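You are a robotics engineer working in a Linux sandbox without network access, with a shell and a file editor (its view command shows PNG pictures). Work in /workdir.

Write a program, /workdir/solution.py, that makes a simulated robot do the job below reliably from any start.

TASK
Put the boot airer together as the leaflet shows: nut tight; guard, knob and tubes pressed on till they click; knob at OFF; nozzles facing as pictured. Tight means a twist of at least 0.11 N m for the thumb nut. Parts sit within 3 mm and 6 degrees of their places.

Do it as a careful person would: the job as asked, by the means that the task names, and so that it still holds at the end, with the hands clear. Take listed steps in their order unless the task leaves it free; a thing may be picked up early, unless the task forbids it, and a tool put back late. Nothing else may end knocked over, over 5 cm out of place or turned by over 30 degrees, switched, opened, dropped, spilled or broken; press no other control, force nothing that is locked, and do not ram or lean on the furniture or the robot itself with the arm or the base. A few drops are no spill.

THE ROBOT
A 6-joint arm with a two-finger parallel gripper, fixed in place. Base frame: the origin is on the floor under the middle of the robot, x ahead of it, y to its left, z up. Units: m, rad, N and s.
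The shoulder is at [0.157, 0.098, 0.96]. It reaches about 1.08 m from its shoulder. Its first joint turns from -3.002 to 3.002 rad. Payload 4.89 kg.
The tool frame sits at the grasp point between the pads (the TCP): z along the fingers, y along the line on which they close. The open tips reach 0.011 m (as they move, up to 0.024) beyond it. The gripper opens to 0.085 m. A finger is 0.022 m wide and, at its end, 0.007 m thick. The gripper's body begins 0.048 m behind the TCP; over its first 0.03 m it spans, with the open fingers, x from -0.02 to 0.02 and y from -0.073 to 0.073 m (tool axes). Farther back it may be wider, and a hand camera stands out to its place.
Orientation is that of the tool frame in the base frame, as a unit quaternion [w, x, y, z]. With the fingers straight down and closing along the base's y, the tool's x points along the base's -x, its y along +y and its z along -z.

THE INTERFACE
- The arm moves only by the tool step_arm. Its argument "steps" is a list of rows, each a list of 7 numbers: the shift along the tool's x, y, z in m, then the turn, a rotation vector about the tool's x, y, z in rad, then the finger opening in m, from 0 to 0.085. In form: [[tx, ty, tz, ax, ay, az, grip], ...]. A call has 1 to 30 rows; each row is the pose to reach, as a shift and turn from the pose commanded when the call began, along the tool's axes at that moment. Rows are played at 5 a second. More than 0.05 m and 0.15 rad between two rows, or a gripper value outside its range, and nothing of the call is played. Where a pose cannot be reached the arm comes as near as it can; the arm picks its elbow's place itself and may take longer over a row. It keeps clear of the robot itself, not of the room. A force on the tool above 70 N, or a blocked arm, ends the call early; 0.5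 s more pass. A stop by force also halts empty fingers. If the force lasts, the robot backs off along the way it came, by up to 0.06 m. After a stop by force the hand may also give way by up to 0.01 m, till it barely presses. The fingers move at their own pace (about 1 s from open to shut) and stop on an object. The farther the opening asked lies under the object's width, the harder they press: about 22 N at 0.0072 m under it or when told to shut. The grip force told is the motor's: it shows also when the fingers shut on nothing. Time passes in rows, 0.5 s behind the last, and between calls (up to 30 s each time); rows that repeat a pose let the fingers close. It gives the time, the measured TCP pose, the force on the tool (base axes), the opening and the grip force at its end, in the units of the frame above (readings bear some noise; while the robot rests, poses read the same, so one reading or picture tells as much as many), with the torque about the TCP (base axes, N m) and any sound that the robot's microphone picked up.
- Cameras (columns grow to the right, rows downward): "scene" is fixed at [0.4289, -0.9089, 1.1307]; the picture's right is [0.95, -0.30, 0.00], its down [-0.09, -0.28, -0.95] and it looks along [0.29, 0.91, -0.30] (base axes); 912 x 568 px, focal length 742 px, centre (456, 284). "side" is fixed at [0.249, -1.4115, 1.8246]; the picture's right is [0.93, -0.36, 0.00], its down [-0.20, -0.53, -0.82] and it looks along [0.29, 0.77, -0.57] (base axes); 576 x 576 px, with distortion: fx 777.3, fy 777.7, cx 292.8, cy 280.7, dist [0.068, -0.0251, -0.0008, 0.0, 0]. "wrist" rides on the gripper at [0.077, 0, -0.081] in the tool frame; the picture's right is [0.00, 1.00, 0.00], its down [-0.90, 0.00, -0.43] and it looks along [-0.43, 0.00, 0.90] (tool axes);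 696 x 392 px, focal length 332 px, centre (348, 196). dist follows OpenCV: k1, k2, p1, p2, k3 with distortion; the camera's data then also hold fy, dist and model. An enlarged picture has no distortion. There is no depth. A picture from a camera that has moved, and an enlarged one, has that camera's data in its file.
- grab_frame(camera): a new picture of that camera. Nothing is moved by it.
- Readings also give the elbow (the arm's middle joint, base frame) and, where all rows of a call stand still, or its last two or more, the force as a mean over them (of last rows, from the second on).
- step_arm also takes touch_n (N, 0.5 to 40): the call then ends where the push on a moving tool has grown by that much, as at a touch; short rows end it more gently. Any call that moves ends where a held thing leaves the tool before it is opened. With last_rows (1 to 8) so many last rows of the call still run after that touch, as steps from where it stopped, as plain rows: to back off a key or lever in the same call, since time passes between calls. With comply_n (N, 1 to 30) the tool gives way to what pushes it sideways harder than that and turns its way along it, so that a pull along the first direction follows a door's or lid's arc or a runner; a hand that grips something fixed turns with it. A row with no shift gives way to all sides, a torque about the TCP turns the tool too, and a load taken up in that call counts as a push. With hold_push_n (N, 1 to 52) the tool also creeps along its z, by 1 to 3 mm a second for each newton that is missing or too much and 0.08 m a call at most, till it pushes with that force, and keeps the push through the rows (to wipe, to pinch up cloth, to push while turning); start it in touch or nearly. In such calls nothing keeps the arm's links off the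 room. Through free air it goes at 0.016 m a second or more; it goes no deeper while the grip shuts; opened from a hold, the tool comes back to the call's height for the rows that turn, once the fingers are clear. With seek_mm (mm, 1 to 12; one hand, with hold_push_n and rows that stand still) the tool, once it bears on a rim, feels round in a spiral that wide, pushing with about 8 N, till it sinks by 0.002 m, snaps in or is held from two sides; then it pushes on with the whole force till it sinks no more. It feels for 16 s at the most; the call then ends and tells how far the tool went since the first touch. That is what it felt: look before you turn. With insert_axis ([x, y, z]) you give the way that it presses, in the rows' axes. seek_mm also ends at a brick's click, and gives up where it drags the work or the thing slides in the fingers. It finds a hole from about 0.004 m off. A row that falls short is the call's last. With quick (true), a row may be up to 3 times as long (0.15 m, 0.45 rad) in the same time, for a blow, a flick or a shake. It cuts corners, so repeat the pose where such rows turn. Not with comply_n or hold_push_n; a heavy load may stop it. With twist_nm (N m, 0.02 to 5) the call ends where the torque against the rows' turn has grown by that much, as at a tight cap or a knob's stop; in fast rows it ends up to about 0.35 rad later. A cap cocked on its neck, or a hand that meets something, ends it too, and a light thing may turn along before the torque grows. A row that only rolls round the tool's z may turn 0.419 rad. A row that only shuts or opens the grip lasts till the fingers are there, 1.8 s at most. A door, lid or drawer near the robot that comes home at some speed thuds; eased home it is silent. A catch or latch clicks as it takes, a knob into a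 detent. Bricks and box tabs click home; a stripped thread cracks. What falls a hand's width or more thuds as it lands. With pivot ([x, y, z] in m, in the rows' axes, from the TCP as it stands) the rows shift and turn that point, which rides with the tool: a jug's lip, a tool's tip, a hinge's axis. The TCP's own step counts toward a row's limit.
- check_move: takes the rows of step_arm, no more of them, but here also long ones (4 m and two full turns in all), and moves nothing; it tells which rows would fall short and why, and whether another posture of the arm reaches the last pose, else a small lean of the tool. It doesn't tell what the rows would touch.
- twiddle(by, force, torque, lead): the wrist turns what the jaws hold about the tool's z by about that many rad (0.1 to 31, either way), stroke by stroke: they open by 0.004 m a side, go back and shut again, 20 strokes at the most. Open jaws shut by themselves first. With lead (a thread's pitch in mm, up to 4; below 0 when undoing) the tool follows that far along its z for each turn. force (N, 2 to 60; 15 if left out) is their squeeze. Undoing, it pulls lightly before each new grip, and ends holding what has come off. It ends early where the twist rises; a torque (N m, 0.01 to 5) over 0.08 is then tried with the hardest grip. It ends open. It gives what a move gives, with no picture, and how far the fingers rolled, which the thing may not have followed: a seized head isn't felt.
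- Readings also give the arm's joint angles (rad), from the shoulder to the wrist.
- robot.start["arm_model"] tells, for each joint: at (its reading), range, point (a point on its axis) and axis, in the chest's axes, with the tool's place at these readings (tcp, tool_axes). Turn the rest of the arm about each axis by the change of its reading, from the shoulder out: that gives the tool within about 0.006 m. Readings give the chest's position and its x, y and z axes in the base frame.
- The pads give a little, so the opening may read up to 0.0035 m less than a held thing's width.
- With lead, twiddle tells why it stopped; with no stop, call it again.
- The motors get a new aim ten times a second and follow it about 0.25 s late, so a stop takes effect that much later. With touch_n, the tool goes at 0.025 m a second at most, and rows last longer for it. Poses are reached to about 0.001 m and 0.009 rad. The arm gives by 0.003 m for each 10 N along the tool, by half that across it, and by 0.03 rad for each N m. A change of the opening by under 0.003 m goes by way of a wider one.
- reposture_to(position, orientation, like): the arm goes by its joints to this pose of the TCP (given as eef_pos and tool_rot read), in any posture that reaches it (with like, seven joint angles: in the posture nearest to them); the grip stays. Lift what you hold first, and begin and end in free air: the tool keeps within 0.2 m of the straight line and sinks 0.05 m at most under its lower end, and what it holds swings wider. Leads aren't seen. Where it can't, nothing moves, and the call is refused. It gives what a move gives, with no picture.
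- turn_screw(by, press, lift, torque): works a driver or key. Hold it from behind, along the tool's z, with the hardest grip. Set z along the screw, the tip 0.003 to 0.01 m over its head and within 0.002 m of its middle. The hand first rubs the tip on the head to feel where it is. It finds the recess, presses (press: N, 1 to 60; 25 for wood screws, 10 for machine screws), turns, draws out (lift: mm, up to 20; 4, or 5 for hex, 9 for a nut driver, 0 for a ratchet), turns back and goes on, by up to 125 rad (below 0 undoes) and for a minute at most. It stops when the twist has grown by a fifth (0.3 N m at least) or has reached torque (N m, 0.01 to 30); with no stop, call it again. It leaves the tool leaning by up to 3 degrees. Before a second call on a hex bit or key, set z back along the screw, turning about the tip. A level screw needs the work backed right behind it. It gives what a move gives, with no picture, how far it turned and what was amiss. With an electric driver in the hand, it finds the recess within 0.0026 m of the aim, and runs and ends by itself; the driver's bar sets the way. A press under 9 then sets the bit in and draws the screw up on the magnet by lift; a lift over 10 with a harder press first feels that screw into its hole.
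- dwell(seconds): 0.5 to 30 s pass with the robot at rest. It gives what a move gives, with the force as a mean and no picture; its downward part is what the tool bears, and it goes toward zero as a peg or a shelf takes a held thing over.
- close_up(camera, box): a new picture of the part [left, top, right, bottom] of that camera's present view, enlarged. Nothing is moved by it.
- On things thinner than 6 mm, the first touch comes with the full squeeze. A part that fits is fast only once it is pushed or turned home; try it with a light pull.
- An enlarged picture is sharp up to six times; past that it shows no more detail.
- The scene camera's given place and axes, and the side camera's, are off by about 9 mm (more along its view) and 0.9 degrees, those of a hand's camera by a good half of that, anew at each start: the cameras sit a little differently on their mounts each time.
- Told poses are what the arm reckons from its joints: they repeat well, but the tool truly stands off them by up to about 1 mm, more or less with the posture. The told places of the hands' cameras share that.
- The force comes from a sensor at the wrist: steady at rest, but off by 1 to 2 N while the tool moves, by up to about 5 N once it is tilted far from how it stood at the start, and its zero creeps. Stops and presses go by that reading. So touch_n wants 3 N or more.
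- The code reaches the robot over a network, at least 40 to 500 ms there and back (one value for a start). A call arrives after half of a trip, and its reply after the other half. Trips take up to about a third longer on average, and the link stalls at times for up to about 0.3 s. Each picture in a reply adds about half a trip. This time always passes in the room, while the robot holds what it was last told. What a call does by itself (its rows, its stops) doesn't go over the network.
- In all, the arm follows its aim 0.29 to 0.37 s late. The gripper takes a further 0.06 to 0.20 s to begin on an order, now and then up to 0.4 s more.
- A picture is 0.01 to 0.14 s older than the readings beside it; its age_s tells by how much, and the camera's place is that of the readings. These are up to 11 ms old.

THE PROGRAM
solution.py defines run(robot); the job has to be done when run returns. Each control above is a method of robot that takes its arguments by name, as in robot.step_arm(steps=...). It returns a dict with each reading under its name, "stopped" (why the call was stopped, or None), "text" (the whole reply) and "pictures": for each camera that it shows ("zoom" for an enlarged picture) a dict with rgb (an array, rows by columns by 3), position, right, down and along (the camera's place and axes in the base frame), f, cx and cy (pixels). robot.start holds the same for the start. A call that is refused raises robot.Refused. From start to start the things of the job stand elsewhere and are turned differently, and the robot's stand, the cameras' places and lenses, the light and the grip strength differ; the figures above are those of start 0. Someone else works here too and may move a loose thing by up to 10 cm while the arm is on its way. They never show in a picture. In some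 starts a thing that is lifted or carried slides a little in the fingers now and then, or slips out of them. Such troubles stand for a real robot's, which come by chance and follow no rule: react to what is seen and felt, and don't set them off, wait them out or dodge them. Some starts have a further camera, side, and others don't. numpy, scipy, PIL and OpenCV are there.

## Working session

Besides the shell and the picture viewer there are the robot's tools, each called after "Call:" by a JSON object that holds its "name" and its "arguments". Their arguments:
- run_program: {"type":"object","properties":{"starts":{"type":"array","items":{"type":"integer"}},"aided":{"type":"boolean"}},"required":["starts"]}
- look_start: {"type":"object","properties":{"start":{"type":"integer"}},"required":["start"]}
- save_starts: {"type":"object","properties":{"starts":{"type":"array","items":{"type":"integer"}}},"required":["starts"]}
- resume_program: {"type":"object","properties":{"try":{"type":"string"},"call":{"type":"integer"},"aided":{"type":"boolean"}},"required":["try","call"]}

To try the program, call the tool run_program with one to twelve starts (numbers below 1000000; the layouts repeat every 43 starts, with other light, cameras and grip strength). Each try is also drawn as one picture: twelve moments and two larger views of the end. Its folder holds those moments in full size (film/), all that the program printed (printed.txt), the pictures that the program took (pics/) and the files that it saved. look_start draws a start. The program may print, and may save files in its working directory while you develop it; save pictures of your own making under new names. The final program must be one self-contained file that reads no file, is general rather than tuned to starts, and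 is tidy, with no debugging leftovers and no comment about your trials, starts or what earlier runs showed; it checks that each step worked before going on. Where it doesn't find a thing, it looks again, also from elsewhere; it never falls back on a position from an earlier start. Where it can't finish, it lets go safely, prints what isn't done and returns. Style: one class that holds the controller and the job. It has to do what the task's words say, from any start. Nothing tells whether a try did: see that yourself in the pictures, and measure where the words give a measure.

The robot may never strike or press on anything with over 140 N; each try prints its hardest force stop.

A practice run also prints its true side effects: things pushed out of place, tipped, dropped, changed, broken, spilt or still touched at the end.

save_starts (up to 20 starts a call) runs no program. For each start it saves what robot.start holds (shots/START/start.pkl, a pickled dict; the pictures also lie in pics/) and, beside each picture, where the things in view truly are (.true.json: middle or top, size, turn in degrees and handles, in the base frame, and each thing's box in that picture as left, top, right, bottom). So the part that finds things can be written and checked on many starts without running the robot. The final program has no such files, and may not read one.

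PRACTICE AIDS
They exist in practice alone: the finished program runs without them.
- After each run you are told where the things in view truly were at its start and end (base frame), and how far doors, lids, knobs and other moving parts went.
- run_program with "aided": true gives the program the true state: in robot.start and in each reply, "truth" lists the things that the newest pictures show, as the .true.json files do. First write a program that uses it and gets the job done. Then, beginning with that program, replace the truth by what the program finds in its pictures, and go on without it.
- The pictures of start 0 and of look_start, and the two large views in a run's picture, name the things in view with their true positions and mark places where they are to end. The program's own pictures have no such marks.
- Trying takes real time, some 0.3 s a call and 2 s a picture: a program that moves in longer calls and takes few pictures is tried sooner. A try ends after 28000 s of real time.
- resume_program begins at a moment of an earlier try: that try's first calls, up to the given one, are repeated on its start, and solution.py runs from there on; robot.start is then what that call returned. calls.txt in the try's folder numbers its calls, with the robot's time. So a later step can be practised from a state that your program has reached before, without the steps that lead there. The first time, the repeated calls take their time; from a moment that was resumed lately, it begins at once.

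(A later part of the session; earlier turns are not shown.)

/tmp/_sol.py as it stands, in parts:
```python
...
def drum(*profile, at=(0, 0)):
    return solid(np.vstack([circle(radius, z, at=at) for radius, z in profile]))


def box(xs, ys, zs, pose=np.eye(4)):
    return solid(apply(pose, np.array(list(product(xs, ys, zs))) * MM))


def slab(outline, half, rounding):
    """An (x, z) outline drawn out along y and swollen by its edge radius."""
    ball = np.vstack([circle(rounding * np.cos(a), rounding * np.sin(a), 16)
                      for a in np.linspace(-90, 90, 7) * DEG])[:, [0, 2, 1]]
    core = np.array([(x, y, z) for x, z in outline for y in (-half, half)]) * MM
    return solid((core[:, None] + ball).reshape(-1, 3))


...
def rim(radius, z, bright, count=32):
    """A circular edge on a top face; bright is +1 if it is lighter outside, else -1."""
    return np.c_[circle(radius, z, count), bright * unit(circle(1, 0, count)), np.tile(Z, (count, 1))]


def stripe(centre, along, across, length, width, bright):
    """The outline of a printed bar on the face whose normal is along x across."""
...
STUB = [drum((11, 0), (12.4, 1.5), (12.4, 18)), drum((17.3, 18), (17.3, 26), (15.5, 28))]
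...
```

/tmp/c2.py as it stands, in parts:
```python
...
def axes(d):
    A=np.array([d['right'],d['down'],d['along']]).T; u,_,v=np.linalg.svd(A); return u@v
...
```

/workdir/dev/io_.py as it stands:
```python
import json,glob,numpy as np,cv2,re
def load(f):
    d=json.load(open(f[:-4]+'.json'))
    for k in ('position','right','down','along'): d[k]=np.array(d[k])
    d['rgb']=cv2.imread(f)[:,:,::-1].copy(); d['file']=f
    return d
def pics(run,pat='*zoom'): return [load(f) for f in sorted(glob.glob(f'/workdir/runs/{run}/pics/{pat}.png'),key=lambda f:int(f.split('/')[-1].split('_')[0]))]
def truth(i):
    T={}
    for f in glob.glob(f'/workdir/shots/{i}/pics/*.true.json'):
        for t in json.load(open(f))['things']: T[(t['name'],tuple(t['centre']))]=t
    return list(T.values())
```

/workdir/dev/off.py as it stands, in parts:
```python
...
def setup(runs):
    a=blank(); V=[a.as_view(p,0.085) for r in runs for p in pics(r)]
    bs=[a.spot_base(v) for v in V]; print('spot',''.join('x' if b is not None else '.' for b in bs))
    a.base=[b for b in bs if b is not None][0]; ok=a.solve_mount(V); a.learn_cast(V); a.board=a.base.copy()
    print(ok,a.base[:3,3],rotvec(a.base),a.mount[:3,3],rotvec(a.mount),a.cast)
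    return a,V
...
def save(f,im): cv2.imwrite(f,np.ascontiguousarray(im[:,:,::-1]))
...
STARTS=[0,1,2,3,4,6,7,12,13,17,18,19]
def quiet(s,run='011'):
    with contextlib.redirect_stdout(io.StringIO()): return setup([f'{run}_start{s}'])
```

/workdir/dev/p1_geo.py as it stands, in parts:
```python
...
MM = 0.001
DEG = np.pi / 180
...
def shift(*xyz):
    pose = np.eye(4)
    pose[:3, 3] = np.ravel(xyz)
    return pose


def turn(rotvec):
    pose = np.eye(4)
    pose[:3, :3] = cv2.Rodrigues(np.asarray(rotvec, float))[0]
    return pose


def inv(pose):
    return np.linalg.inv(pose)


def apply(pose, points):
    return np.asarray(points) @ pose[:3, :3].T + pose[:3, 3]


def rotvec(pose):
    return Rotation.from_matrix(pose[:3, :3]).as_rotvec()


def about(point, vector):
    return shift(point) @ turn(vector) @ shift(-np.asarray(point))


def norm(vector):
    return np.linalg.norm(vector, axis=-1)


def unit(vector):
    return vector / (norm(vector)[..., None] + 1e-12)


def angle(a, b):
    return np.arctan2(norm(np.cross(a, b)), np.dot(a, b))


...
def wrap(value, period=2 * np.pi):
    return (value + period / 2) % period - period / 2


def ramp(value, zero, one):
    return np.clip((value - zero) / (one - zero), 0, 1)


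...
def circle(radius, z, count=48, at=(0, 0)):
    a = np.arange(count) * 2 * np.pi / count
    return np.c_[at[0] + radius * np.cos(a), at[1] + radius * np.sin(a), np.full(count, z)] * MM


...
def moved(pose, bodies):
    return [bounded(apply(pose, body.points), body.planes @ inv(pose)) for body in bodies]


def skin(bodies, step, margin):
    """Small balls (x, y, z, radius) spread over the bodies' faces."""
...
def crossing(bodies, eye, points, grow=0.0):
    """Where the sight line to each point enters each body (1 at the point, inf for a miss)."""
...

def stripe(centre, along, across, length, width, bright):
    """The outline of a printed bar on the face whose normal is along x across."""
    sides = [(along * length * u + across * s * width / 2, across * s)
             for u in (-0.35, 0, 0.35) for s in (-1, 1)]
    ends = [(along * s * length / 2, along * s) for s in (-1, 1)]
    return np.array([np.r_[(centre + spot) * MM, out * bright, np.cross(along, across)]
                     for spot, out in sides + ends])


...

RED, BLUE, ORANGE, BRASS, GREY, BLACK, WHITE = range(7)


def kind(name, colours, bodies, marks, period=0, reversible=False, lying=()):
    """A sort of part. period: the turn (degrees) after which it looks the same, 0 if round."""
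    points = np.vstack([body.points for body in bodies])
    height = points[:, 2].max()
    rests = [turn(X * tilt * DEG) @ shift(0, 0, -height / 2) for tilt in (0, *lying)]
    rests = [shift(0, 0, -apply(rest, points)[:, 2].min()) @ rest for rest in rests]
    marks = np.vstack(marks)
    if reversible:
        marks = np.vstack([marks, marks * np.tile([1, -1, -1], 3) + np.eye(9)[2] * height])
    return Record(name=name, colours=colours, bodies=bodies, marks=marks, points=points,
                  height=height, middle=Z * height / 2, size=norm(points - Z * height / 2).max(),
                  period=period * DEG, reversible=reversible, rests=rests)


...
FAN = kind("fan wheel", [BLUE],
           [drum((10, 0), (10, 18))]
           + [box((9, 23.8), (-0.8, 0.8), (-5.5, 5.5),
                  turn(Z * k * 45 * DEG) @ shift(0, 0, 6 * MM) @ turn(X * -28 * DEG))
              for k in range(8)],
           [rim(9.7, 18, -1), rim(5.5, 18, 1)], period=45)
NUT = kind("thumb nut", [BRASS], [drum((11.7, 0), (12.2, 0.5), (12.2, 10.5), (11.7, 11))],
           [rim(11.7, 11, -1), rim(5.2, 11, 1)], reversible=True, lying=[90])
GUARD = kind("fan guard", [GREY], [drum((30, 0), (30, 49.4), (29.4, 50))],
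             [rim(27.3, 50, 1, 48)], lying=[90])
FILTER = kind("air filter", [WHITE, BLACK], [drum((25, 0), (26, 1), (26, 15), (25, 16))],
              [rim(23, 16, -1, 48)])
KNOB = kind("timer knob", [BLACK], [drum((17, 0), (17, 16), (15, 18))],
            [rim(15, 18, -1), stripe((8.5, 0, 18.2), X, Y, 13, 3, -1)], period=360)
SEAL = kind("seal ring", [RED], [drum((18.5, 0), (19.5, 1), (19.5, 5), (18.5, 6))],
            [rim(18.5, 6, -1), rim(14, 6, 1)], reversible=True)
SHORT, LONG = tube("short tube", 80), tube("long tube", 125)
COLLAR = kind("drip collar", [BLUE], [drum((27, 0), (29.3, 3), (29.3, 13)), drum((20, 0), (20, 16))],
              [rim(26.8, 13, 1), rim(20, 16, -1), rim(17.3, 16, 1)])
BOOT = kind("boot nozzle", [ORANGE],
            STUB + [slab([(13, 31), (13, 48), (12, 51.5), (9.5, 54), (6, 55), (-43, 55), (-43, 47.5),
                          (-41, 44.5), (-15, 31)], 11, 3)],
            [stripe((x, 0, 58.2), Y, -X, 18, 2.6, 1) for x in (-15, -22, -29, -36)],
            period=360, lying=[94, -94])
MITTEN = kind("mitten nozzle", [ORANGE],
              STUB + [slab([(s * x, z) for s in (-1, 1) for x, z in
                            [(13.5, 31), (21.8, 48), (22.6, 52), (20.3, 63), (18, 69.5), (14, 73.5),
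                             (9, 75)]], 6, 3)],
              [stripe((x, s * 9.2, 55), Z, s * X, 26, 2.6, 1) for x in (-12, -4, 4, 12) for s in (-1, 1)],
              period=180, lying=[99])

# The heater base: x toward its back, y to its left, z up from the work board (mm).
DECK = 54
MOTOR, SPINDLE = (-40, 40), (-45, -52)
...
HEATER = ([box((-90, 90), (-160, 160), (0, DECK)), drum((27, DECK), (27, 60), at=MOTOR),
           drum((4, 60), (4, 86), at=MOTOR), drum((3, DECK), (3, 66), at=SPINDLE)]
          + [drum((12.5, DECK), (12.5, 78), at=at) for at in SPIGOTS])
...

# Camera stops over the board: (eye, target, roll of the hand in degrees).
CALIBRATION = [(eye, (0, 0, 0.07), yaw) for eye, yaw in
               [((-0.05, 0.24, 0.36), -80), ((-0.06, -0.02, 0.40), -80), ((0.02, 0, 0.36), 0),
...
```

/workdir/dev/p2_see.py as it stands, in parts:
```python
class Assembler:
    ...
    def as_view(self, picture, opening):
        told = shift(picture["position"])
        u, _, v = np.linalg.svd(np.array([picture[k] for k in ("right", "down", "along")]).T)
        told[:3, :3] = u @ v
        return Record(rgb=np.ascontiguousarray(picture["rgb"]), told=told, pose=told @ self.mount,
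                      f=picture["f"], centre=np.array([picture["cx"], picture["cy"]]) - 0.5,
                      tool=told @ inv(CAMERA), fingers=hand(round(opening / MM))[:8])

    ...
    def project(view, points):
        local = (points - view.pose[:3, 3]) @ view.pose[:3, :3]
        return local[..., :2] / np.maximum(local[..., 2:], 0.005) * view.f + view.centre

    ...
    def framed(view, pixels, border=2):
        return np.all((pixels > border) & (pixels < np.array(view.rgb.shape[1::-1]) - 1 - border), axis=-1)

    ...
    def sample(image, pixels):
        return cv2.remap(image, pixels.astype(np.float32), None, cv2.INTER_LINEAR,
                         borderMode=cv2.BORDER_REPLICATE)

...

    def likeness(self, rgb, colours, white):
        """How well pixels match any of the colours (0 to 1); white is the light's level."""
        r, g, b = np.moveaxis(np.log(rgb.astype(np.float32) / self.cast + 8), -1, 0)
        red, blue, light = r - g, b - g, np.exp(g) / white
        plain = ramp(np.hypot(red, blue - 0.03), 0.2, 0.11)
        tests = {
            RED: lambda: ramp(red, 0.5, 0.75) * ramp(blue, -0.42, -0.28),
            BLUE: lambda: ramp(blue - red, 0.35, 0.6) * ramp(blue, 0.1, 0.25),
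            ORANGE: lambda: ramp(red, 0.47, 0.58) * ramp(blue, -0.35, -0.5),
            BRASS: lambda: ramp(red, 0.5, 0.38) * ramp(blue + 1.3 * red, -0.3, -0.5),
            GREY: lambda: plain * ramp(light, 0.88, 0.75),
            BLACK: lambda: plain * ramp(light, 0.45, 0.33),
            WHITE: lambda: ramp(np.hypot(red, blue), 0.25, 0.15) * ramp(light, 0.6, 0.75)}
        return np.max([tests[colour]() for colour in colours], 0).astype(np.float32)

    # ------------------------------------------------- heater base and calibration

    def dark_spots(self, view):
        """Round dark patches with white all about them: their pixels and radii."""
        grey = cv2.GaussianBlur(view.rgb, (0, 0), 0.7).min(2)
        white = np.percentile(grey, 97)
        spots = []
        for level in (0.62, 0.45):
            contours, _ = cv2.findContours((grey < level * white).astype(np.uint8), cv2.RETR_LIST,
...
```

```bash
cd /workdir && python3 - <<'E'
s=open('/workdir/dev/p2_see.py').read()
i=s.index('    def likeness(self'); j=s.index('    # ------------------------------------------------- heater base')
s=s[:i]+'''    def likeness(self, rgb, colours):
        """How well each pixel matches any of the colours, from 0 to 1."""
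        rgb = rgb.astype(np.float32) / self.cast + 8
        hue, vivid, light = cv2.split(cv2.cvtColor(rgb, cv2.COLOR_RGB2HSV))
        plain = ramp((rgb[..., 0] + rgb[..., 2]) / rgb[..., 1], 1.76, 1.88) * ramp(vivid, 0.28, 0.18)
        best = np.zeros_like(hue)
        for colour in colours:
            if colour in HUES:
                bounds, least = HUES[colour]
                match = np.interp(wrap(hue - 120, 360) + 120, bounds, (0, 1, 1, 0))
                match *= ramp(vivid, least, least + 0.1)
            else:
                match = np.interp(light / self.white, SHADES[colour], (0, 1, 1, 0)) * plain
            best = np.maximum(best, match)
        return best.astype(np.float32)

'''+s[j:]
s+='''
    # ------------------------------------------------------- fitting parts to views

    def contour(self, view, kind, pose, hiders):
        """A part's outline and marks where they show: points, picture normals and which are marks."""
        eye = view.pose[:3, 3]
        loops = []
        for body in kind.bodies:
            points = apply(pose, body.points)
            order = cv2.convexHull(self.project(view, points).astype(np.float32), returnPoints=False)
            loops.append(points[np.r_[order[:, 0], order[0]]])
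        spacing = kind.size / 16 * view.f / norm(pose[:3, 3] - eye)
        points, normals = [], []
        for loop in loops:
            sides = np.diff(self.project(view, loop), axis=0)
            length = np.r_[0, np.cumsum(norm(sides))]
            at = np.interp(np.arange(spacing / 2, length[-1], spacing), length, np.arange(len(loop)))
            side = at.astype(int)
            points.append(loop[side] + (loop[side + 1] - loop[side]) * (at - side)[:, None])
            normals.append(unit(sides[side, ::-1] * [1, -1]))
        points, normals = np.vstack(points), np.vstack(normals)
        own = moved(pose, kind.bodies)
        free = np.isinf(crossing(own, eye, points, -0.3 * MM)).all(1)

        spots = apply(pose, kind.marks[:, :3])
        bright, face = kind.marks[:, 3:6] @ pose[:3, :3].T, kind.marks[:, 6:] @ pose[:3, :3].T
        pixels = self.project(view, spots)
        across = unit((self.project(view, spots + np.cross(bright, face) * MM) - pixels)[:, ::-1] * [1, -1])
        across *= np.sign((across * (self.project(view, spots + bright * MM) - pixels)).sum(1))[:, None]
        facing = (unit(eye - spots) * face).sum(1) > 0.3
        facing &= crossing(own, eye, spots, -0.5 * MM).min(1) > 1

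        points = np.vstack([points[free], spots[facing]])
        normals = np.vstack([normals[free], across[facing]])
        marked = np.arange(len(points)) >= free.sum()
        cover = crossing(hiders + moved(view.tool, view.fingers), eye, points, MM).min(1)
        shown = ((1 - cover) * norm(points - eye) < 4 * MM) & self.framed(view, self.project(view, points))
        return points[shown], normals[shown], marked[shown], shown.mean()

    def edge_offsets(self, view, kind, pixels, normals, marked, reach):
        """How far along each normal the picture's best matching edge lies, and how clear it is."""
        step = max(reach / 10, 0.45)
        offsets = np.arange(-14, 15) * step
        lines = pixels[:, None] + normals[:, None] * offsets[:, None]
        aside = (normals[:, ::-1] * [1, -1])[:, None] * max(1, step)
        rgb = np.mean([self.sample(view.rgb, lines + k * aside) for k in (-1, 0, 1)], 0, np.float32)
        like = cv2.blur(self.likeness(rgb, kind.colours), (3, 1))
        inner, outer = like[:, :-6], like[:, 6:]
        change = rgb[:, 4:-2] - rgb[:, 2:-4] + 0.5 * (rgb[:, 5:-1] - rgb[:, 1:-5])
        rise = change.mean(2)
        tint = norm(change - rise[..., None])
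        slope = np.where(marked[:, None], np.maximum(rise, 0), np.hypot(rise, 1.5 * tint))
        clear = slope / (slope + 0.09 * self.white)
        clear *= np.where(marked[:, None], 1, (0.1 + 0.9 * inner) * (1 - 0.7 * outer))
        best = np.argmax((clear * (1 - 0.4 * np.linspace(-1, 1, 23) ** 2))[:, 1:-1], 1) + 1
        near = np.abs(np.arange(23) - best[:, None]) <= 3
        weights = near * slope ** 3 + 1e-9
        return weights @ offsets[3:-3] / weights.sum(1), ramp(clear[np.arange(len(best)), best], 0.1, 0.4)

    def fit(self, kind, pose, views, hiders, reach=6, spread=(20, 20, 20, 30, 30, 30), axes=np.eye(4)):
        """Refines a part's pose by its edges. Gives the pose and the share of edges that agree.

        reach: how far to search (mm). spread: how far the pose may be off (mm, degrees) in the axes.
        """
        start, quality = pose, 0.0
        prior = np.kron(np.eye(2), axes[:3, :3].T) / (np.repeat([MM, DEG], 3) * spread)[:, None]
        for span in np.r_[reach, np.geomspace(reach, 1.2, 6), 1.2] * MM:
            middle = apply(pose, kind.middle)
            rows = [prior]
            sides = [prior @ np.r_[apply(start, kind.middle) - middle, rotvec(start @ inv(pose))]]
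            agree = []
            for view in views:
                points, normals, marked, _ = self.contour(view, kind, pose, hiders)
                if len(points) < 8:
                    continue
                pixels = self.project(view, points)
                scale = view.f / norm(middle - view.pose[:3, 3])
                miss, clear = self.edge_offsets(view, kind, pixels, normals, marked, span * scale)
                nudges = [np.tile(e, (len(points), 1)) for e in (X, Y, Z)]
                nudges += [np.cross(e, points - middle) for e in (X, Y, Z)]
                slopes = ((self.project(view, points + np.array(nudges) * MM) - pixels) * normals).sum(2)
                weights = clear / (1 + (miss / max(0.35 * span * scale, 1)) ** 2) ** 2
                weights = np.sqrt(weights) / np.hypot(0.9, 0.4 * MM * scale)
                rows.append(slopes.T / MM * weights[:, None])
                sides.append(miss * weights)
                agree += list(clear * ramp(np.abs(miss) / np.hypot(1.0, 0.6 * MM * scale), 1.5, 0.7))
            step = np.linalg.lstsq(np.vstack(rows), np.concatenate(sides), rcond=None)[0]
            if not kind.period:
                step[3:] -= pose[:3, 2] * (pose[:3, 2] @ step[3:])
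            pose = shift(step[:3]) @ about(middle, step[3:]) @ pose
            quality = np.sum(agree) / max(len(agree), 25)
        return pose, quality

    @staticmethod
    def in_the_way(bodies, views, point, radius):
        """Those of the bodies that may hide something near the point."""
        hit = np.min([crossing(bodies, view.pose[:3, 3], point[None], radius)[0] for view in views], 0)
        return [body for body, enter in zip(bodies, hit) if enter < 1.1]

    # ---------------------------------------------------------- finding the parts

    def colour_space(self, views, solids):
        """For each colour, the share of views in which each cell over the bench shows it."""
        shares = np.zeros((7, *GRID), np.float32)
        seen = np.full(GRID, 0.4, np.float32)
        cells = (np.indices(GRID, np.float32).reshape(3, GRID[0], -1).transpose(1, 2, 0) * CELL + CORNER)
        cells = cells.astype(np.float32)
        for view in views:
            local = cv2.transform(cells, (inv(view.pose) @ self.board)[:3])
            pixels = local[..., :2] / np.maximum(local[..., 2:], 0.01) * view.f + view.centre
            height, width = view.rgb.shape[:2]
            rays = (np.indices((width // 4, height // 4)).T.reshape(-1, 2) * 4 + 1.5 - view.centre) / view.f
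            depth = crossing(solids + moved(view.tool, view.fingers), view.pose[:3, 3],
                             apply(view.pose, np.c_[rays, np.ones(len(rays))]), 2 * MM).min(1)
            depth = cv2.resize(np.minimum(depth, 9).reshape(height // 4, -1), (width, height),
                               interpolation=cv2.INTER_NEAREST)
            shown = self.framed(view, pixels) & (local[..., 2] < self.sample(depth, pixels))
            seen += shown.reshape(GRID)
            smooth = cv2.GaussianBlur(view.rgb, (0, 0), 0.7)
            for colour in range(7):
                like = cv2.blur(self.likeness(smooth, [colour]), (3, 3))
                shares[colour] += (self.sample(like, pixels) * shown).reshape(GRID)
        return shares / seen

    def guesses(self, kind, shares, ground, count):
        """The likeliest resting poses for a kind of part, by how its shape fills its colour."""
        space = np.pad(np.minimum(shares[kind.colours].sum(0), 1), ((20, 20), (20, 20), (2, 24)))
        cells = np.argwhere(cv2.dilate(np.pad(shares[kind.colours[0]], ((0, 0), (0, 0), (0, 0))).max(2),
                                       np.ones((9, 9))) > 0.5)
        cells = np.c_[cells, ground[tuple(cells.T)]]
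        strides = np.array(space.strides) // space.itemsize
        origins = (cells + (20, 20, 2)) @ strides
        rests = [turn(Z * yaw) @ rest for n, rest in enumerate(kind.rests) for yaw in
                 np.arange(0, (np.pi if kind.reversible else 2 * np.pi) if n else max(kind.period, DEG),
                           15 * DEG)]
        scores = []
        for rest in rests:
            inside, outside = (apply(rest, probes) for probes in kind.probes)
            inside, outside = ((probes[probes[:, 2] > 0] / CELL).round().astype(int) @ strides
                               for probes in (inside, outside))
            scores.append(space.ravel()[origins[:, None] + inside].mean(1)
                          - space.ravel()[origins[:, None] + outside].mean(1))
        scores = np.array(scores)
        found = []
        while scores.size and scores.max() > 0.08 and len(found) < count:
            n, cell = np.unravel_index(scores.argmax(), scores.shape)
            close = norm((cells - cells[cell])[:, :2]) * CELL < 0.02
            alike = [norm(rotvec(inv(rests[n]) @ rest)) < 40 * DEG for rest in rests]
            found.append(self.board @ shift(cells[cell] * CELL + CORNER) @ rests[n])
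            found[-1] = (found[-1], scores.max())
            scores[np.ix_(alike, close)] = 0
            scores[:, close] *= 0.85
        return found
'''
open('/workdir/dev/p2_see.py','w').write(s)
s=open('/workdir/dev/p1_geo.py').read()
s=s.replace('''RED, BLUE, ORANGE, BRASS, GREY, BLACK, WHITE = range(7)
''','''RED, BLUE, ORANGE, BRASS, GREY, BLACK, WHITE = range(7)
HUES = {RED: ((-25, -15, 11, 16), 0.3), BLUE: ((185, 200, 240, 255), 0.22),
        ORANGE: ((10, 15, 26.5, 29), 0.35), BRASS: ((35, 38, 60, 75), 0.42)}
SHADES = {GREY: (-1, 0, 0.7, 0.85), BLACK: (-1, 0, 0.36, 0.48), WHITE: (0.55, 0.7, 9, 10)}
''')
s=s.replace('''    return Record(name=name, colours=colours, bodies=bodies, marks=marks, points=points,
''','''    cloud = np.random.default_rng(0).uniform(points.min(0) - 0.01, points.max(0) + 0.01, (6000, 3))
    depth = np.min([(cloud @ body.planes[:, :3].T + body.planes[:, 3]).max(1) for body in bodies], 0)
    probes = cloud[(depth < 0) & (depth > -0.007)][:100], cloud[(depth > 0.005) & (depth < 0.01)][:100]
    return Record(name=name, colours=colours, bodies=bodies, marks=marks, points=points,
                  probes=probes, skin=skin(bodies, 6, 0),
''')
s=s.replace('''
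# Camera stops''','''
# The space over the board that is searched for parts.
CELL, CORNER, GRID = 0.004, np.array([-0.31, -0.6, -0.01]), (165, 304, 35)

# Camera stops''')
open('/workdir/dev/p1_geo.py','w').write(s)
E
cat >> dev/off.py <<'E'
def draw(a,v,k,P,hiders=[],im=None,sc=1,col=(0,255,0)):
    if im is None: im=cv2.resize(v.rgb,None,fx=sc,fy=sc,interpolation=cv2.INTER_CUBIC)
    p,n,m,_=a.contour(v,k,P,hiders)
    for q,mm in zip((a.project(v,p)+.5)*sc-.5,m): cv2.circle(im,tuple((q*16).round().astype(int)),20,(255,0,255) if mm else col,-1,cv2.LINE_AA,4)
    return im
def desc(a,k,P):
    L=inv(a.base)@P; return f"{(apply(L,k.middle)*1000).round(1)} tilt {angle(L[:3,2],Z)/DEG:.1f} yaw {np.arctan2(L[1,0],L[0,0])/DEG:.1f}"
E
python3 - <<'E'
exec(open('/workdir/dev/off.py').read())
a,V=setup(['007_start5']); T=truth(5); off=a.base[:3,3]-[t for t in T if t['name']=='heater base'][0]['centre']+[0,0,.043]
ims=[]
for k,ns in [(FAN,(31,36)),(NUT,(41,46)),(GUARD,(51,56)),(FILTER,(61,66)),(KNOB,(71,76)),(SEAL,(81,86)),(COLLAR,(91,96)),(BOOT,(102,106)),(MITTEN,(111,116))]:
    W=[a.as_view(load(f'runs/004_start5/pics/{n:03d}_zoom.png'),.085) for n in ns]
    t=min([t for t in T if t['name']==k.name],key=lambda t:norm(a.project(W[0],np.array(t['centre']))-np.array(W[0].rgb.shape[1::-1])/2))
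    best=None
    for y in ([0,90,180,270] if k.period>1 else [0,15,30] if k.period else [0]):
        P0=shift(np.array(t['centre'])+off-k.middle)@turn(Z*(t['yaw']+y)*DEG)@shift(.0145 if k is BOOT else 0,0,0)
        P,q=a.fit(k,P0,W,[],reach=4)
        if best is None or q>best[1]: best=P,q,P0
    P,q,P0=best; print(k.name,W[0].rgb.shape,round(q,2),desc(a,k,P),'|',desc(a,k,P0))
    ims+=[cv2.resize(draw(a,v,k,P),(470,470),interpolation=cv2.INTER_AREA) for v in W]
ims+=[ims[0]*0]*2
save('/tmp/m.png',np.vstack([np.hstack(ims[i:i+4]) for i in range(0,12,4)]))
save('/tmp/m2.png',np.vstack([np.hstack(ims[i:i+3]) for i in range(12,18,3)]))
E
```

```text
spot xx.x..xxxxxxxxxxxx.xxxxx
True [ 0.6243 -0.0135  0.7485] [ 0.0002  0.0012 -0.0008] [ 0.0051  0.0001 -0.0083] [-0.0066 -0.0049  0.0024] [1.0075 1.005  0.9877]
fan wheel (392, 696, 3) 0.63 [  2.4 323.9   8.2] tilt 0.4 yaw 84.3 | [  2.7 324.    9. ] tilt 0.1 yaw 84.0
thumb nut (392, 696, 3) 0.96 [-135.6  260.6    4.8] tilt 0.7 yaw 163.0 | [-135.2  260.9    4.8] tilt 0.1 yaw 163.0
fan guard (392, 696, 3) 0.81 [-145.5   58.8   23.7] tilt 1.1 yaw -171.9 | [-145.1   58.9   24.8] tilt 0.1 yaw -172.0
air filter (392, 696, 3) 0.93 [-208.   -65.3    8.5] tilt 0.4 yaw 163.0 | [-208.   -65.2    7.8] tilt 0.1 yaw 163.0
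timer knob (392, 696, 3) 0.93 [-249.4 -177.5    9.5] tilt 0.6 yaw 98.3 | [-249.9 -177.2    8.7] tilt 0.1 yaw 99.0
seal ring (392, 696, 3) 0.99 [-211.5 -235.3   11.6] tilt 0.5 yaw -90.0 | [-211.8 -235.2   10.8] tilt 0.1 yaw -90.0
drip collar (392, 696, 3) 0.99 [ -78.1 -423.     8.4] tilt 0.5 yaw -13.0 | [ -78.7 -423.1    8. ] tilt 0.1 yaw -13.0
boot nozzle (392, 696, 3) 0.65 [  97.1 -210.9   28.4] tilt 0.6 yaw 82.0 | [  97.1 -209.6   29.1] tilt 0.1 yaw 82.0
mitten nozzle (392, 696, 3) 0.98 [-128.6 -239.3   39.1] tilt 0.1 yaw -113.4 | [-128.9 -239.1   38.9] tilt 0.1 yaw -113.0
```

View /tmp/m.png

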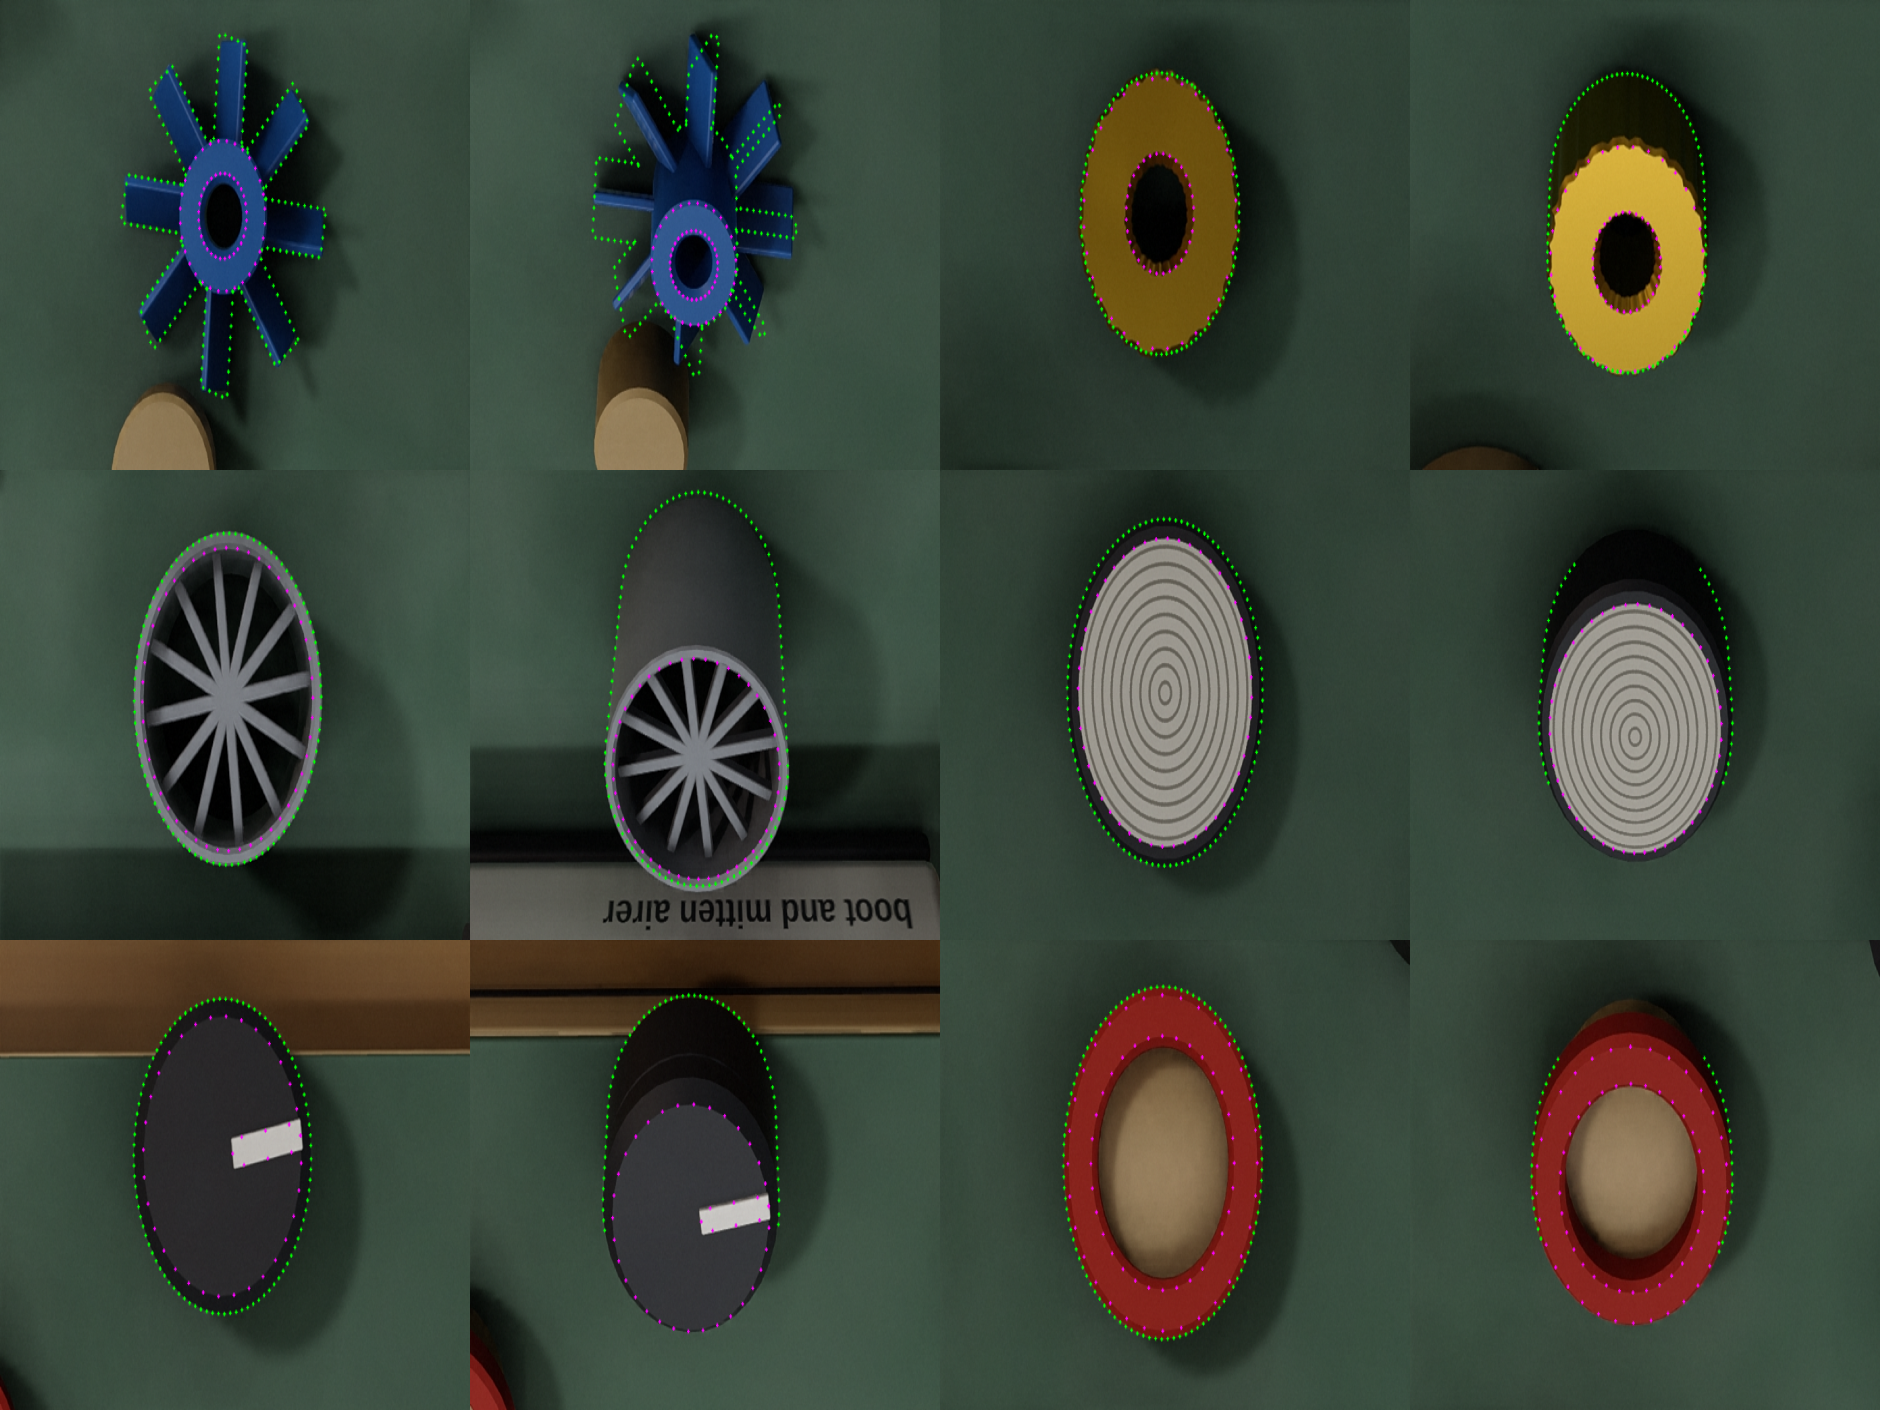

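View /tmp/m2.png

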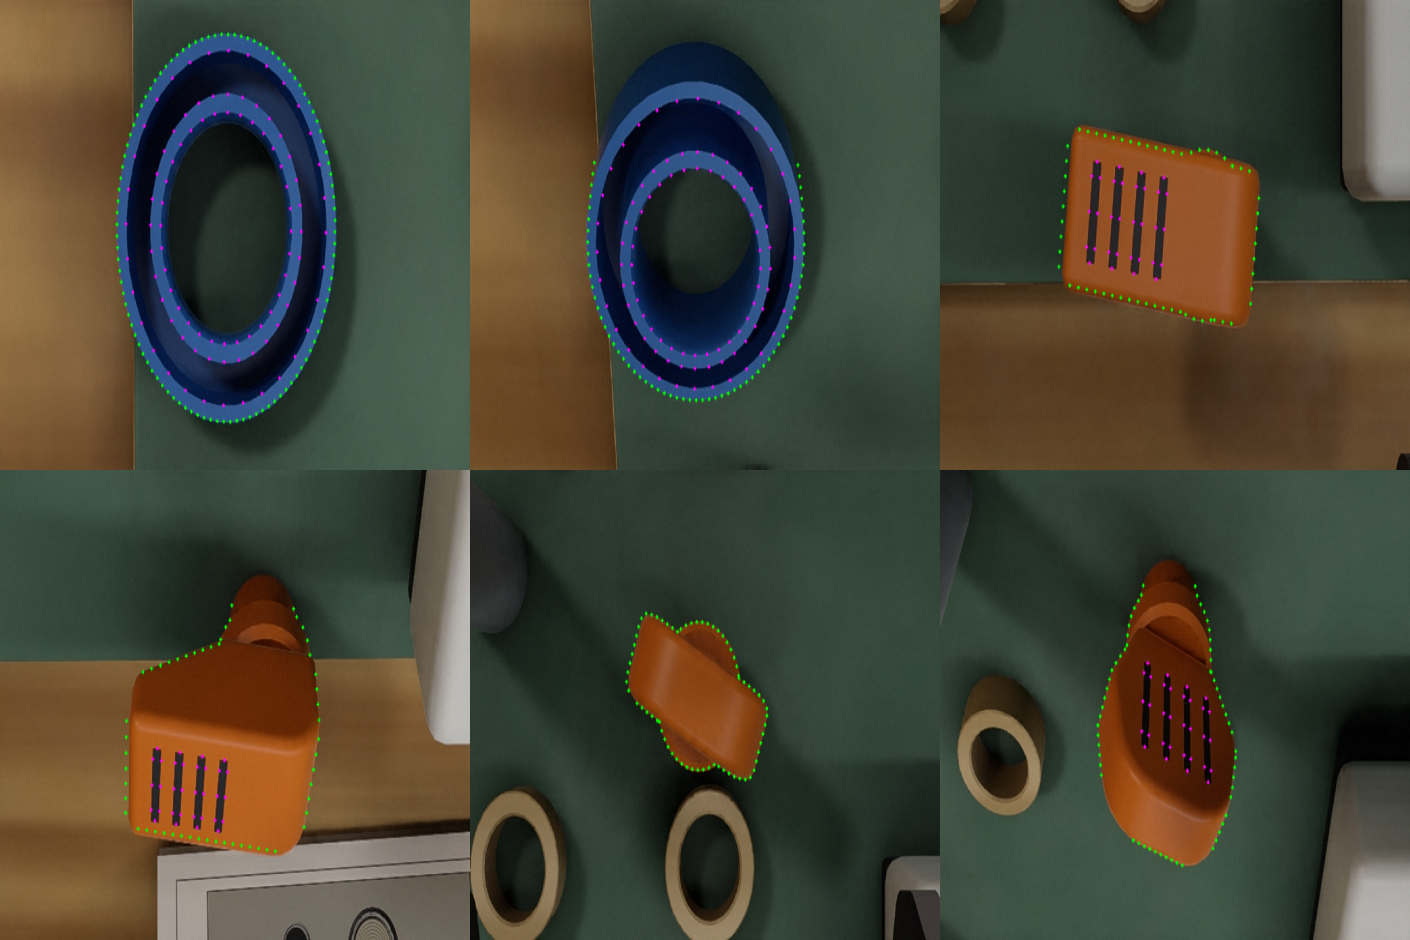

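```bash
cd /workdir && python3 - <<'E'
s=open('/workdir/dev/p2_see.py').read()
i=s.index("        loops = []\n"); j=s.index("        spots = apply(pose, kind.marks")
s=s[:i]+'''        own = moved(pose, kind.bodies)
        spacing = kind.size / 16 * view.f / norm(pose[:3, 3] - eye)
        points, normals, owner = [], [], []
        for number, body in enumerate(own):
            pixels = self.project(view, body.points)
            order = cv2.convexHull(pixels.astype(np.float32), returnPoints=False).ravel()
            order = np.r_[order, order[0]]
            loop, sides = body.points[order], np.diff(pixels[order], axis=0)
            length = np.r_[0, np.cumsum(norm(sides))]
            at = np.interp(np.arange(spacing / 2, length[-1], spacing)[:200], length, np.arange(len(loop)))
            side = at.astype(int)
            points.append(loop[side] + (loop[side + 1] - loop[side]) * (at - side)[:, None])
            normals.append(unit(sides[side, ::-1] * [1, -1]))
            owner += [number] * len(side)
        points, normals = np.vstack(points), np.vstack(normals)
        free = (np.isinf(crossing(own, eye, points)) | np.eye(len(own), dtype=bool)[owner]).all(1)

'''+s[j:]
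s=s.replace("crossing(own, eye, spots, -0.5 * MM)","crossing(own, eye, spots, -0.5 * MM)")
open('/workdir/dev/p2_see.py','w').write(s)
E
cat > dev/shape.py <<'E'
exec(open('/workdir/dev/off.py').read())
skin=lambda *a:None
a,V=quiet(5,'007'); T=truth(5); off=a.base[:3,3]-[t for t in T if t['name']=='heater base'][0]['centre']+[0,0,.043]
def cost(k,sets):
    c=[]
    for S in sets:
        b,W,P=S; P,q=b.fit(k,P,W,[],reach=1.5); S[2]=P
        for v in W:
            p,n,m,_=b.contour(v,k,P,[]); sc=v.f/norm(P[:3,3]-v.pose[:3,3]); miss,cl=b.edge_offsets(v,k,b.project(v,p),n,m,.0012*sc)
            c+=list(1-cl/(1+(miss/sc/.0003)**2))
    return np.mean(c)
def tune(f,x,sets,steps=(.4,.15)):
    x=np.array(x,float); c0=c=cost(f(*x),sets)
    for st in steps:
        for i in range(len(x)):
            for sg in (1,-1):
                ok=False
                for _ in range(6):
                    y=x.copy(); y[i]+=sg*st; d=cost(f(*y),sets)
                    if d<c-.002: x,c,ok=y,d,True
                    else: break
                if ok: break
    k=f(*x); cost(k,sets); print(k.name,x.round(2),round(c0,3),round(c,3),[desc(S[0],k,S[2]) for S in sets],flush=True)
def S5(k,ns,y=0):
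    W=[a.as_view(load(f'runs/004_start5/pics/{n:03d}_zoom.png'),.085) for n in ns]
    t=min([t for t in T if t['name']==k.name],key=lambda t:norm(a.project(W[0],np.array(t['centre']))-np.array(W[0].rgb.shape[1::-1])/2))
    return [a,W,shift(np.array(t['centre'])+off-k.middle)@turn(Z*y*DEG)@shift(.0145 if k is BOOT else 0,0,0)]
if sys.argv[1]=='a':
  tune(lambda r,r1,r2,e,t,h,z,p:kind("fan",[BLUE],[drum((r,0),(r,18))]+[box((9,e),(-t,t),(-h,h),turn(Z*k*45*DEG)@shift(0,0,z*MM)@turn(X*p*5*DEG)) for k in range(8)],[rim(r1,18,-1),rim(r2,18,1)],period=45),[10,9.7,5.5,23.8,.8,5.5,6,5.6],[S5(FAN,(31,36),84)],(.4,.4,.15))
  tune(lambda r0,r,c,r1,r2:kind("nut",[BRASS],[drum((r0,0),(r,c),(r,11-c),(r0,11))],[rim(r1,11,-1),rim(r2,11,1)]),[11.7,12.2,.5,11.7,5.2],[S5(NUT,(41,46))])
  tune(lambda r0,r,r1:kind("guard",[GREY],[drum((r0,0),(r,50))],[rim(r1,50,1,48)]),[30,30,27.3],[S5(GUARD,(51,56))])
  tune(lambda r0,r,c,r1,r2,z:kind("filter",[WHITE,BLACK],[drum((r0,0),(r,1),(r,16-c),(r1,16))],[rim(r2,z,-1,48)]),[25,26,1,25,23,16],[S5(FILTER,(61,66))])
  tune(lambda r0,r,c,r1,x,l,w,z:kind("knob",[BLACK],[drum((r0,0),(r,18-c),(r1,18))],[rim(r1,18,-1),stripe((x,0,z),X,Y,l,w,-1)],period=360),[17,17,2,15,8.5,13,3,18.2],[S5(KNOB,(71,76),99)])
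  tune(lambda r,c,r1,r2:kind("seal",[RED],[drum((r1,0),(r,c),(r,6-c),(r1,6))],[rim(r1,6,-1),rim(r2,6,1)]),[19.5,1,18.5,14],[S5(SEAL,(81,86))])
  tune(lambda r0,c,r,rt,z,r1,r2,r3:kind("collar",[BLUE],[drum((r0,0),(r,c),(rt,z)),drum((r2,0),(r2,16))],[rim(r1,z,1),rim(r2,16,-1),rim(r3,16,1)]),[27,3,29.3,29.3,13,26.8,20,17.3],[S5(COLLAR,(91,96))])
else:
  b,V18=quiet(18,'007'); T18=truth(18)
  def S18(k,n):
    W=[b.as_view(load(f'runs/006_start18/pics/{n:03d}_zoom.png'),.085)]
    t=min([t for t in T18 if t['name']==k.name],key=lambda t:norm(b.project(W[0],np.array(t['centre']))-[348,196]))
    R=[b.fit(k,shift(*t['centre'][:2],.74 if t['tilt']>50 else .75)@turn(Z*y*DEG)@r@shift(.0145 if k is BOOT else 0,0,0),W,[],8,(20,20,1,3,3,30)) for r in (k.rests[1:] if t['tilt']>50 else k.rests[:1]) for y in range(0,360,20)]
    P,q=max(R,key=lambda r:r[1]); print(n,q); return [b,W,P]
  st=lambda rf,z1,z2,rt:[drum((11,0),(12.4,1.5),(12.4,18)),drum((rf,z1),(rf,z2),(rt,28))]
  tune(lambda h,x0,toe,heel,zt,xi,ro,w,l,rf,z1,z2,rt:kind("boot",[ORANGE],st(rf,z1,z2,rt)+[slab([(heel,31),(heel,55-ro),(heel-.13*ro,55-ro/2),(heel-ro/2,55-.13*ro),(heel-ro,55),(toe,55),(toe,zt+3),(toe+2,zt),(xi,31)],h,3)],[stripe((x0-7*i,0,58.2),Y,-X,l,w,1) for i in range(4)],period=360),[12,-16,-43,13,44.5,-15,7,2.6,18,17.3,18,26,15.5],[S5(BOOT,(102,106),82),S18(BOOT,18),S18(BOOT,38)],(.5,.2))
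  tune(lambda h,a1,a2,a3,a4,a5,a6,a7,z,l,w:kind("mitten",[ORANGE],STUB+[slab([(s*x,z_) for s in(-1,1) for x,z_ in [(a1,31),(a2,48),(a3,52),(a4,63),(a5,69.5),(a6,73.5),(a7,75)]],h,3)],[stripe((x,s*(h+3.2),z),Z,s*X,l,w,1) for x in(-12,-4,4,12) for s in(-1,1)],period=180),[6,13.5,21.8,22.6,20.3,18,14,9,55,26,2.6],[S5(MITTEN,(111,116),-113),S18(MITTEN,43),S18(MITTEN,21)],(.5,.2))
E
export OMP_NUM_THREADS=1 OPENBLAS_NUM_THREADS=1; (python3 dev/shape.py a & python3 dev/shape.py b; wait)
```

```text
fan [10.15 10.1   5.5  23.55  0.65  5.1   5.6   6.15] 0.362 0.209 ['[  2.4 324.    7.9] tilt 0.1 yaw 84.4']
nut [11.85 12.05  0.35 11.85  5.35] 0.277 0.246 ['[-135.7  260.6    5. ] tilt 0.7 yaw 0.0']
guard [30.15 30.   26.75] 0.431 0.279 ['[-144.9   58.8   24.2] tilt 1.2 yaw 0.0']
filter [25.   26.15  1.15 25.   23.   16.4 ] 0.186 0.169 ['[-207.9  -65.3    8.1] tilt 0.4 yaw 0.0']
knob [16.75 17.    2.15 15.    8.65 13.4   3.4  18.6 ] 0.146 0.102 ['[-249.4 -177.5    9.4] tilt 0.5 yaw 98.7']
18 0.777815333934562
38 0.9405113638237875
boot [ 12.  -15.8 -42.5  12.5  44.5 -15.5   8.3   2.6  18.   17.3  18.   26.   15.5] 0.327 0.23 ['[  97.3 -210.5   28.4] tilt 1.0 yaw 82.3', '[-116.1 -509.1    7.1] tilt 93.7 yaw 172.9', '[-97.  353.6  27.6] tilt 0.6 yaw 101.6']
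seal [19.5  1.  18.5 14. ] 0.092 0.092 ['[-211.5 -235.3   11.7] tilt 0.4 yaw 0.0']
collar [27.    1.8  29.3  29.45 12.85 26.8  20.15 17.3 ] 0.264 0.186 ['[ -78.1 -423.     8.3] tilt 0.4 yaw 0.0']
43 0.8097925203688005
21 0.9917355371900827
mitten [ 6.  14.  21.8 22.2 20.1 18.  13.5  9.  55.  26.   2.4] 0.242 0.204 ['[-128.6 -239.4   39.1] tilt 0.1 yaw -113.5', '[-172.2  542.6    5.8] tilt 99.7 yaw -140.6', '[-154.2 -375.5   39.4] tilt 0.7 yaw 142.1']
```

```bash
cd /workdir && python3 - <<'E'
s=open('/workdir/dev/p1_geo.py').read()
for x,y in [("box((9, 23.8), (-0.8, 0.8), (-5.5, 5.5),","box((9, 23.7), (-0.7, 0.7), (-5.2, 5.2),"),("turn(X * -28 * DEG)","turn(X * 30 * DEG)"),
 ("drum((11.7, 0), (12.2, 0.5), (12.2, 10.5), (11.7, 11))","drum((12, 0), (12, 11))"),("[rim(11.7, 11, -1), rim(5.2, 11, 1)]","[rim(11.8, 11, -1), rim(5.3, 11, 1)]"),
 ("drum((30, 0), (30, 49.4), (29.4, 50))","drum((30, 0), (30, 50))"),("rim(27.3, 50","rim(26.9, 50"),("rim(23, 16, -1, 48)","rim(23, 16.2, -1, 48)"),
 ("stripe((8.5, 0, 18.2), X, Y, 13, 3, -1)","stripe((8.6, 0, 18.4), X, Y, 13.2, 3.3, -1, 9)"),
 ("drum((27, 0), (29.3, 3), (29.3, 13))","drum((27, 0), (29.3, 2), (29.4, 13))"),
 ("""[(13, 31), (13, 48), (12, 51.5), (9.5, 54), (6, 55), (-43, 55), (-43, 47.5),
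                          (-41, 44.5), (-15, 31)], 11, 3)""","""[(12.6, 31), (12.6, 47), (11.5, 51), (8.5, 54), (4.5, 55), (-42.6, 55),
                          (-42.6, 47.5), (-40.5, 44.5), (-15.5, 31)], 12, 3)"""),("(-15, -22, -29, -36)","(-16, -23, -30, -37)"),
 ("[(13.5, 31), (21.8, 48), (22.6, 52), (20.3, 63), (18, 69.5), (14, 73.5),","[(14, 31), (21.8, 48), (22.2, 52), (20.1, 63), (18, 69.5), (13.5, 73.5),"),("26, 2.6, 1)","26, 2.4, 1)"),
 ("def stripe(centre, along, across, length, width, bright):","def stripe(centre, along, across, length, width, bright, count=3):"),("for u in (-0.35, 0, 0.35) for","for u in np.linspace(-0.36, 0.36, count) for"),
 ("\n# The heater base:",'''LEAFLET = kind("leaflet", [WHITE], [box((0, 3), (-210, 210), (0, 297), turn(Y * 30 * DEG))],
               [np.zeros((0, 9))], period=360)

# The heater base:''')]:
    assert x in s,x; s=s.replace(x,y)
open('/workdir/dev/p1_geo.py','w').write(s)
E
python3 - <<'E'
exec(open('/workdir/dev/off.py').read())
ims=[]
for s in STARTS:
    a,V=quiet(s); H=moved(a.base,HEATER)
    R=[a.fit(LEAFLET,a.base@shift(x,y,-.01),V[6:11],H,30,(30,30,3,1,10,10)) for x in(.17,) for y in(-.12,-.08,-.04,0,.04)]
    P,q=max(R,key=lambda r:r[1]); P,q=a.fit(LEAFLET,P,V[6:11],H,10,(30,30,3,1,10,10)); L=inv(a.base)@P; print(s,round(q,2),L[:3,3]*1000,rotvec(L)/DEG)
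    if s in(0,2,17):
        sc=a.as_view(load(f'runs/011_start{s}/pics/000_scene.png'),.085); sc.pose=sc.told
        ims.append(np.hstack([draw(a,V[7],LEAFLET,P),cv2.resize(draw(a,sc,LEAFLET,P),(630,392))]))
save('/tmp/m.png',np.vstack(ims))
E
```

```text
0 0.99 [167.7692  -5.9889  -4.3985] [-0.0159  0.0234  4.4211]
1 0.99 [ 145.7945 -120.8747   -5.0286] [ 0.0221 -0.2275 -1.4878]
2 0.97 [150.4082   0.4684  -4.4238] [ 0.0115 -0.0043 -3.2002]
3 1.0 [173.414  -16.8764  -4.4929] [-0.0616 -0.0835 -1.9655]
4 0.32 [160.5131  17.1184 -13.0412] [2.2533 1.8051 6.9718]
6 0.97 [148.6603   8.5137  -4.1322] [ 0.046   0.0576 -2.4862]
7 0.96 [157.0178   7.5557  -4.0411] [ 0.1045 -0.023   7.5107]
12 1.0 [173.3356 -49.2121  -5.035 ] [0.0931 0.0182 1.0241]
13 0.95 [171.6122 -61.1239  -4.4554] [ 0.0129  0.0047 -9.8874]
17 1.0 [173.0266  57.3798  -4.546 ] [-0.0112 -0.0341 -5.3859]
18 0.97 [158.3787  -1.5558  -4.3558] [-0.0521 -0.0313 -1.7232]
19 0.22 [153.125   51.541   -3.6718] [-0.4134 -2.2404 -0.0962]
```

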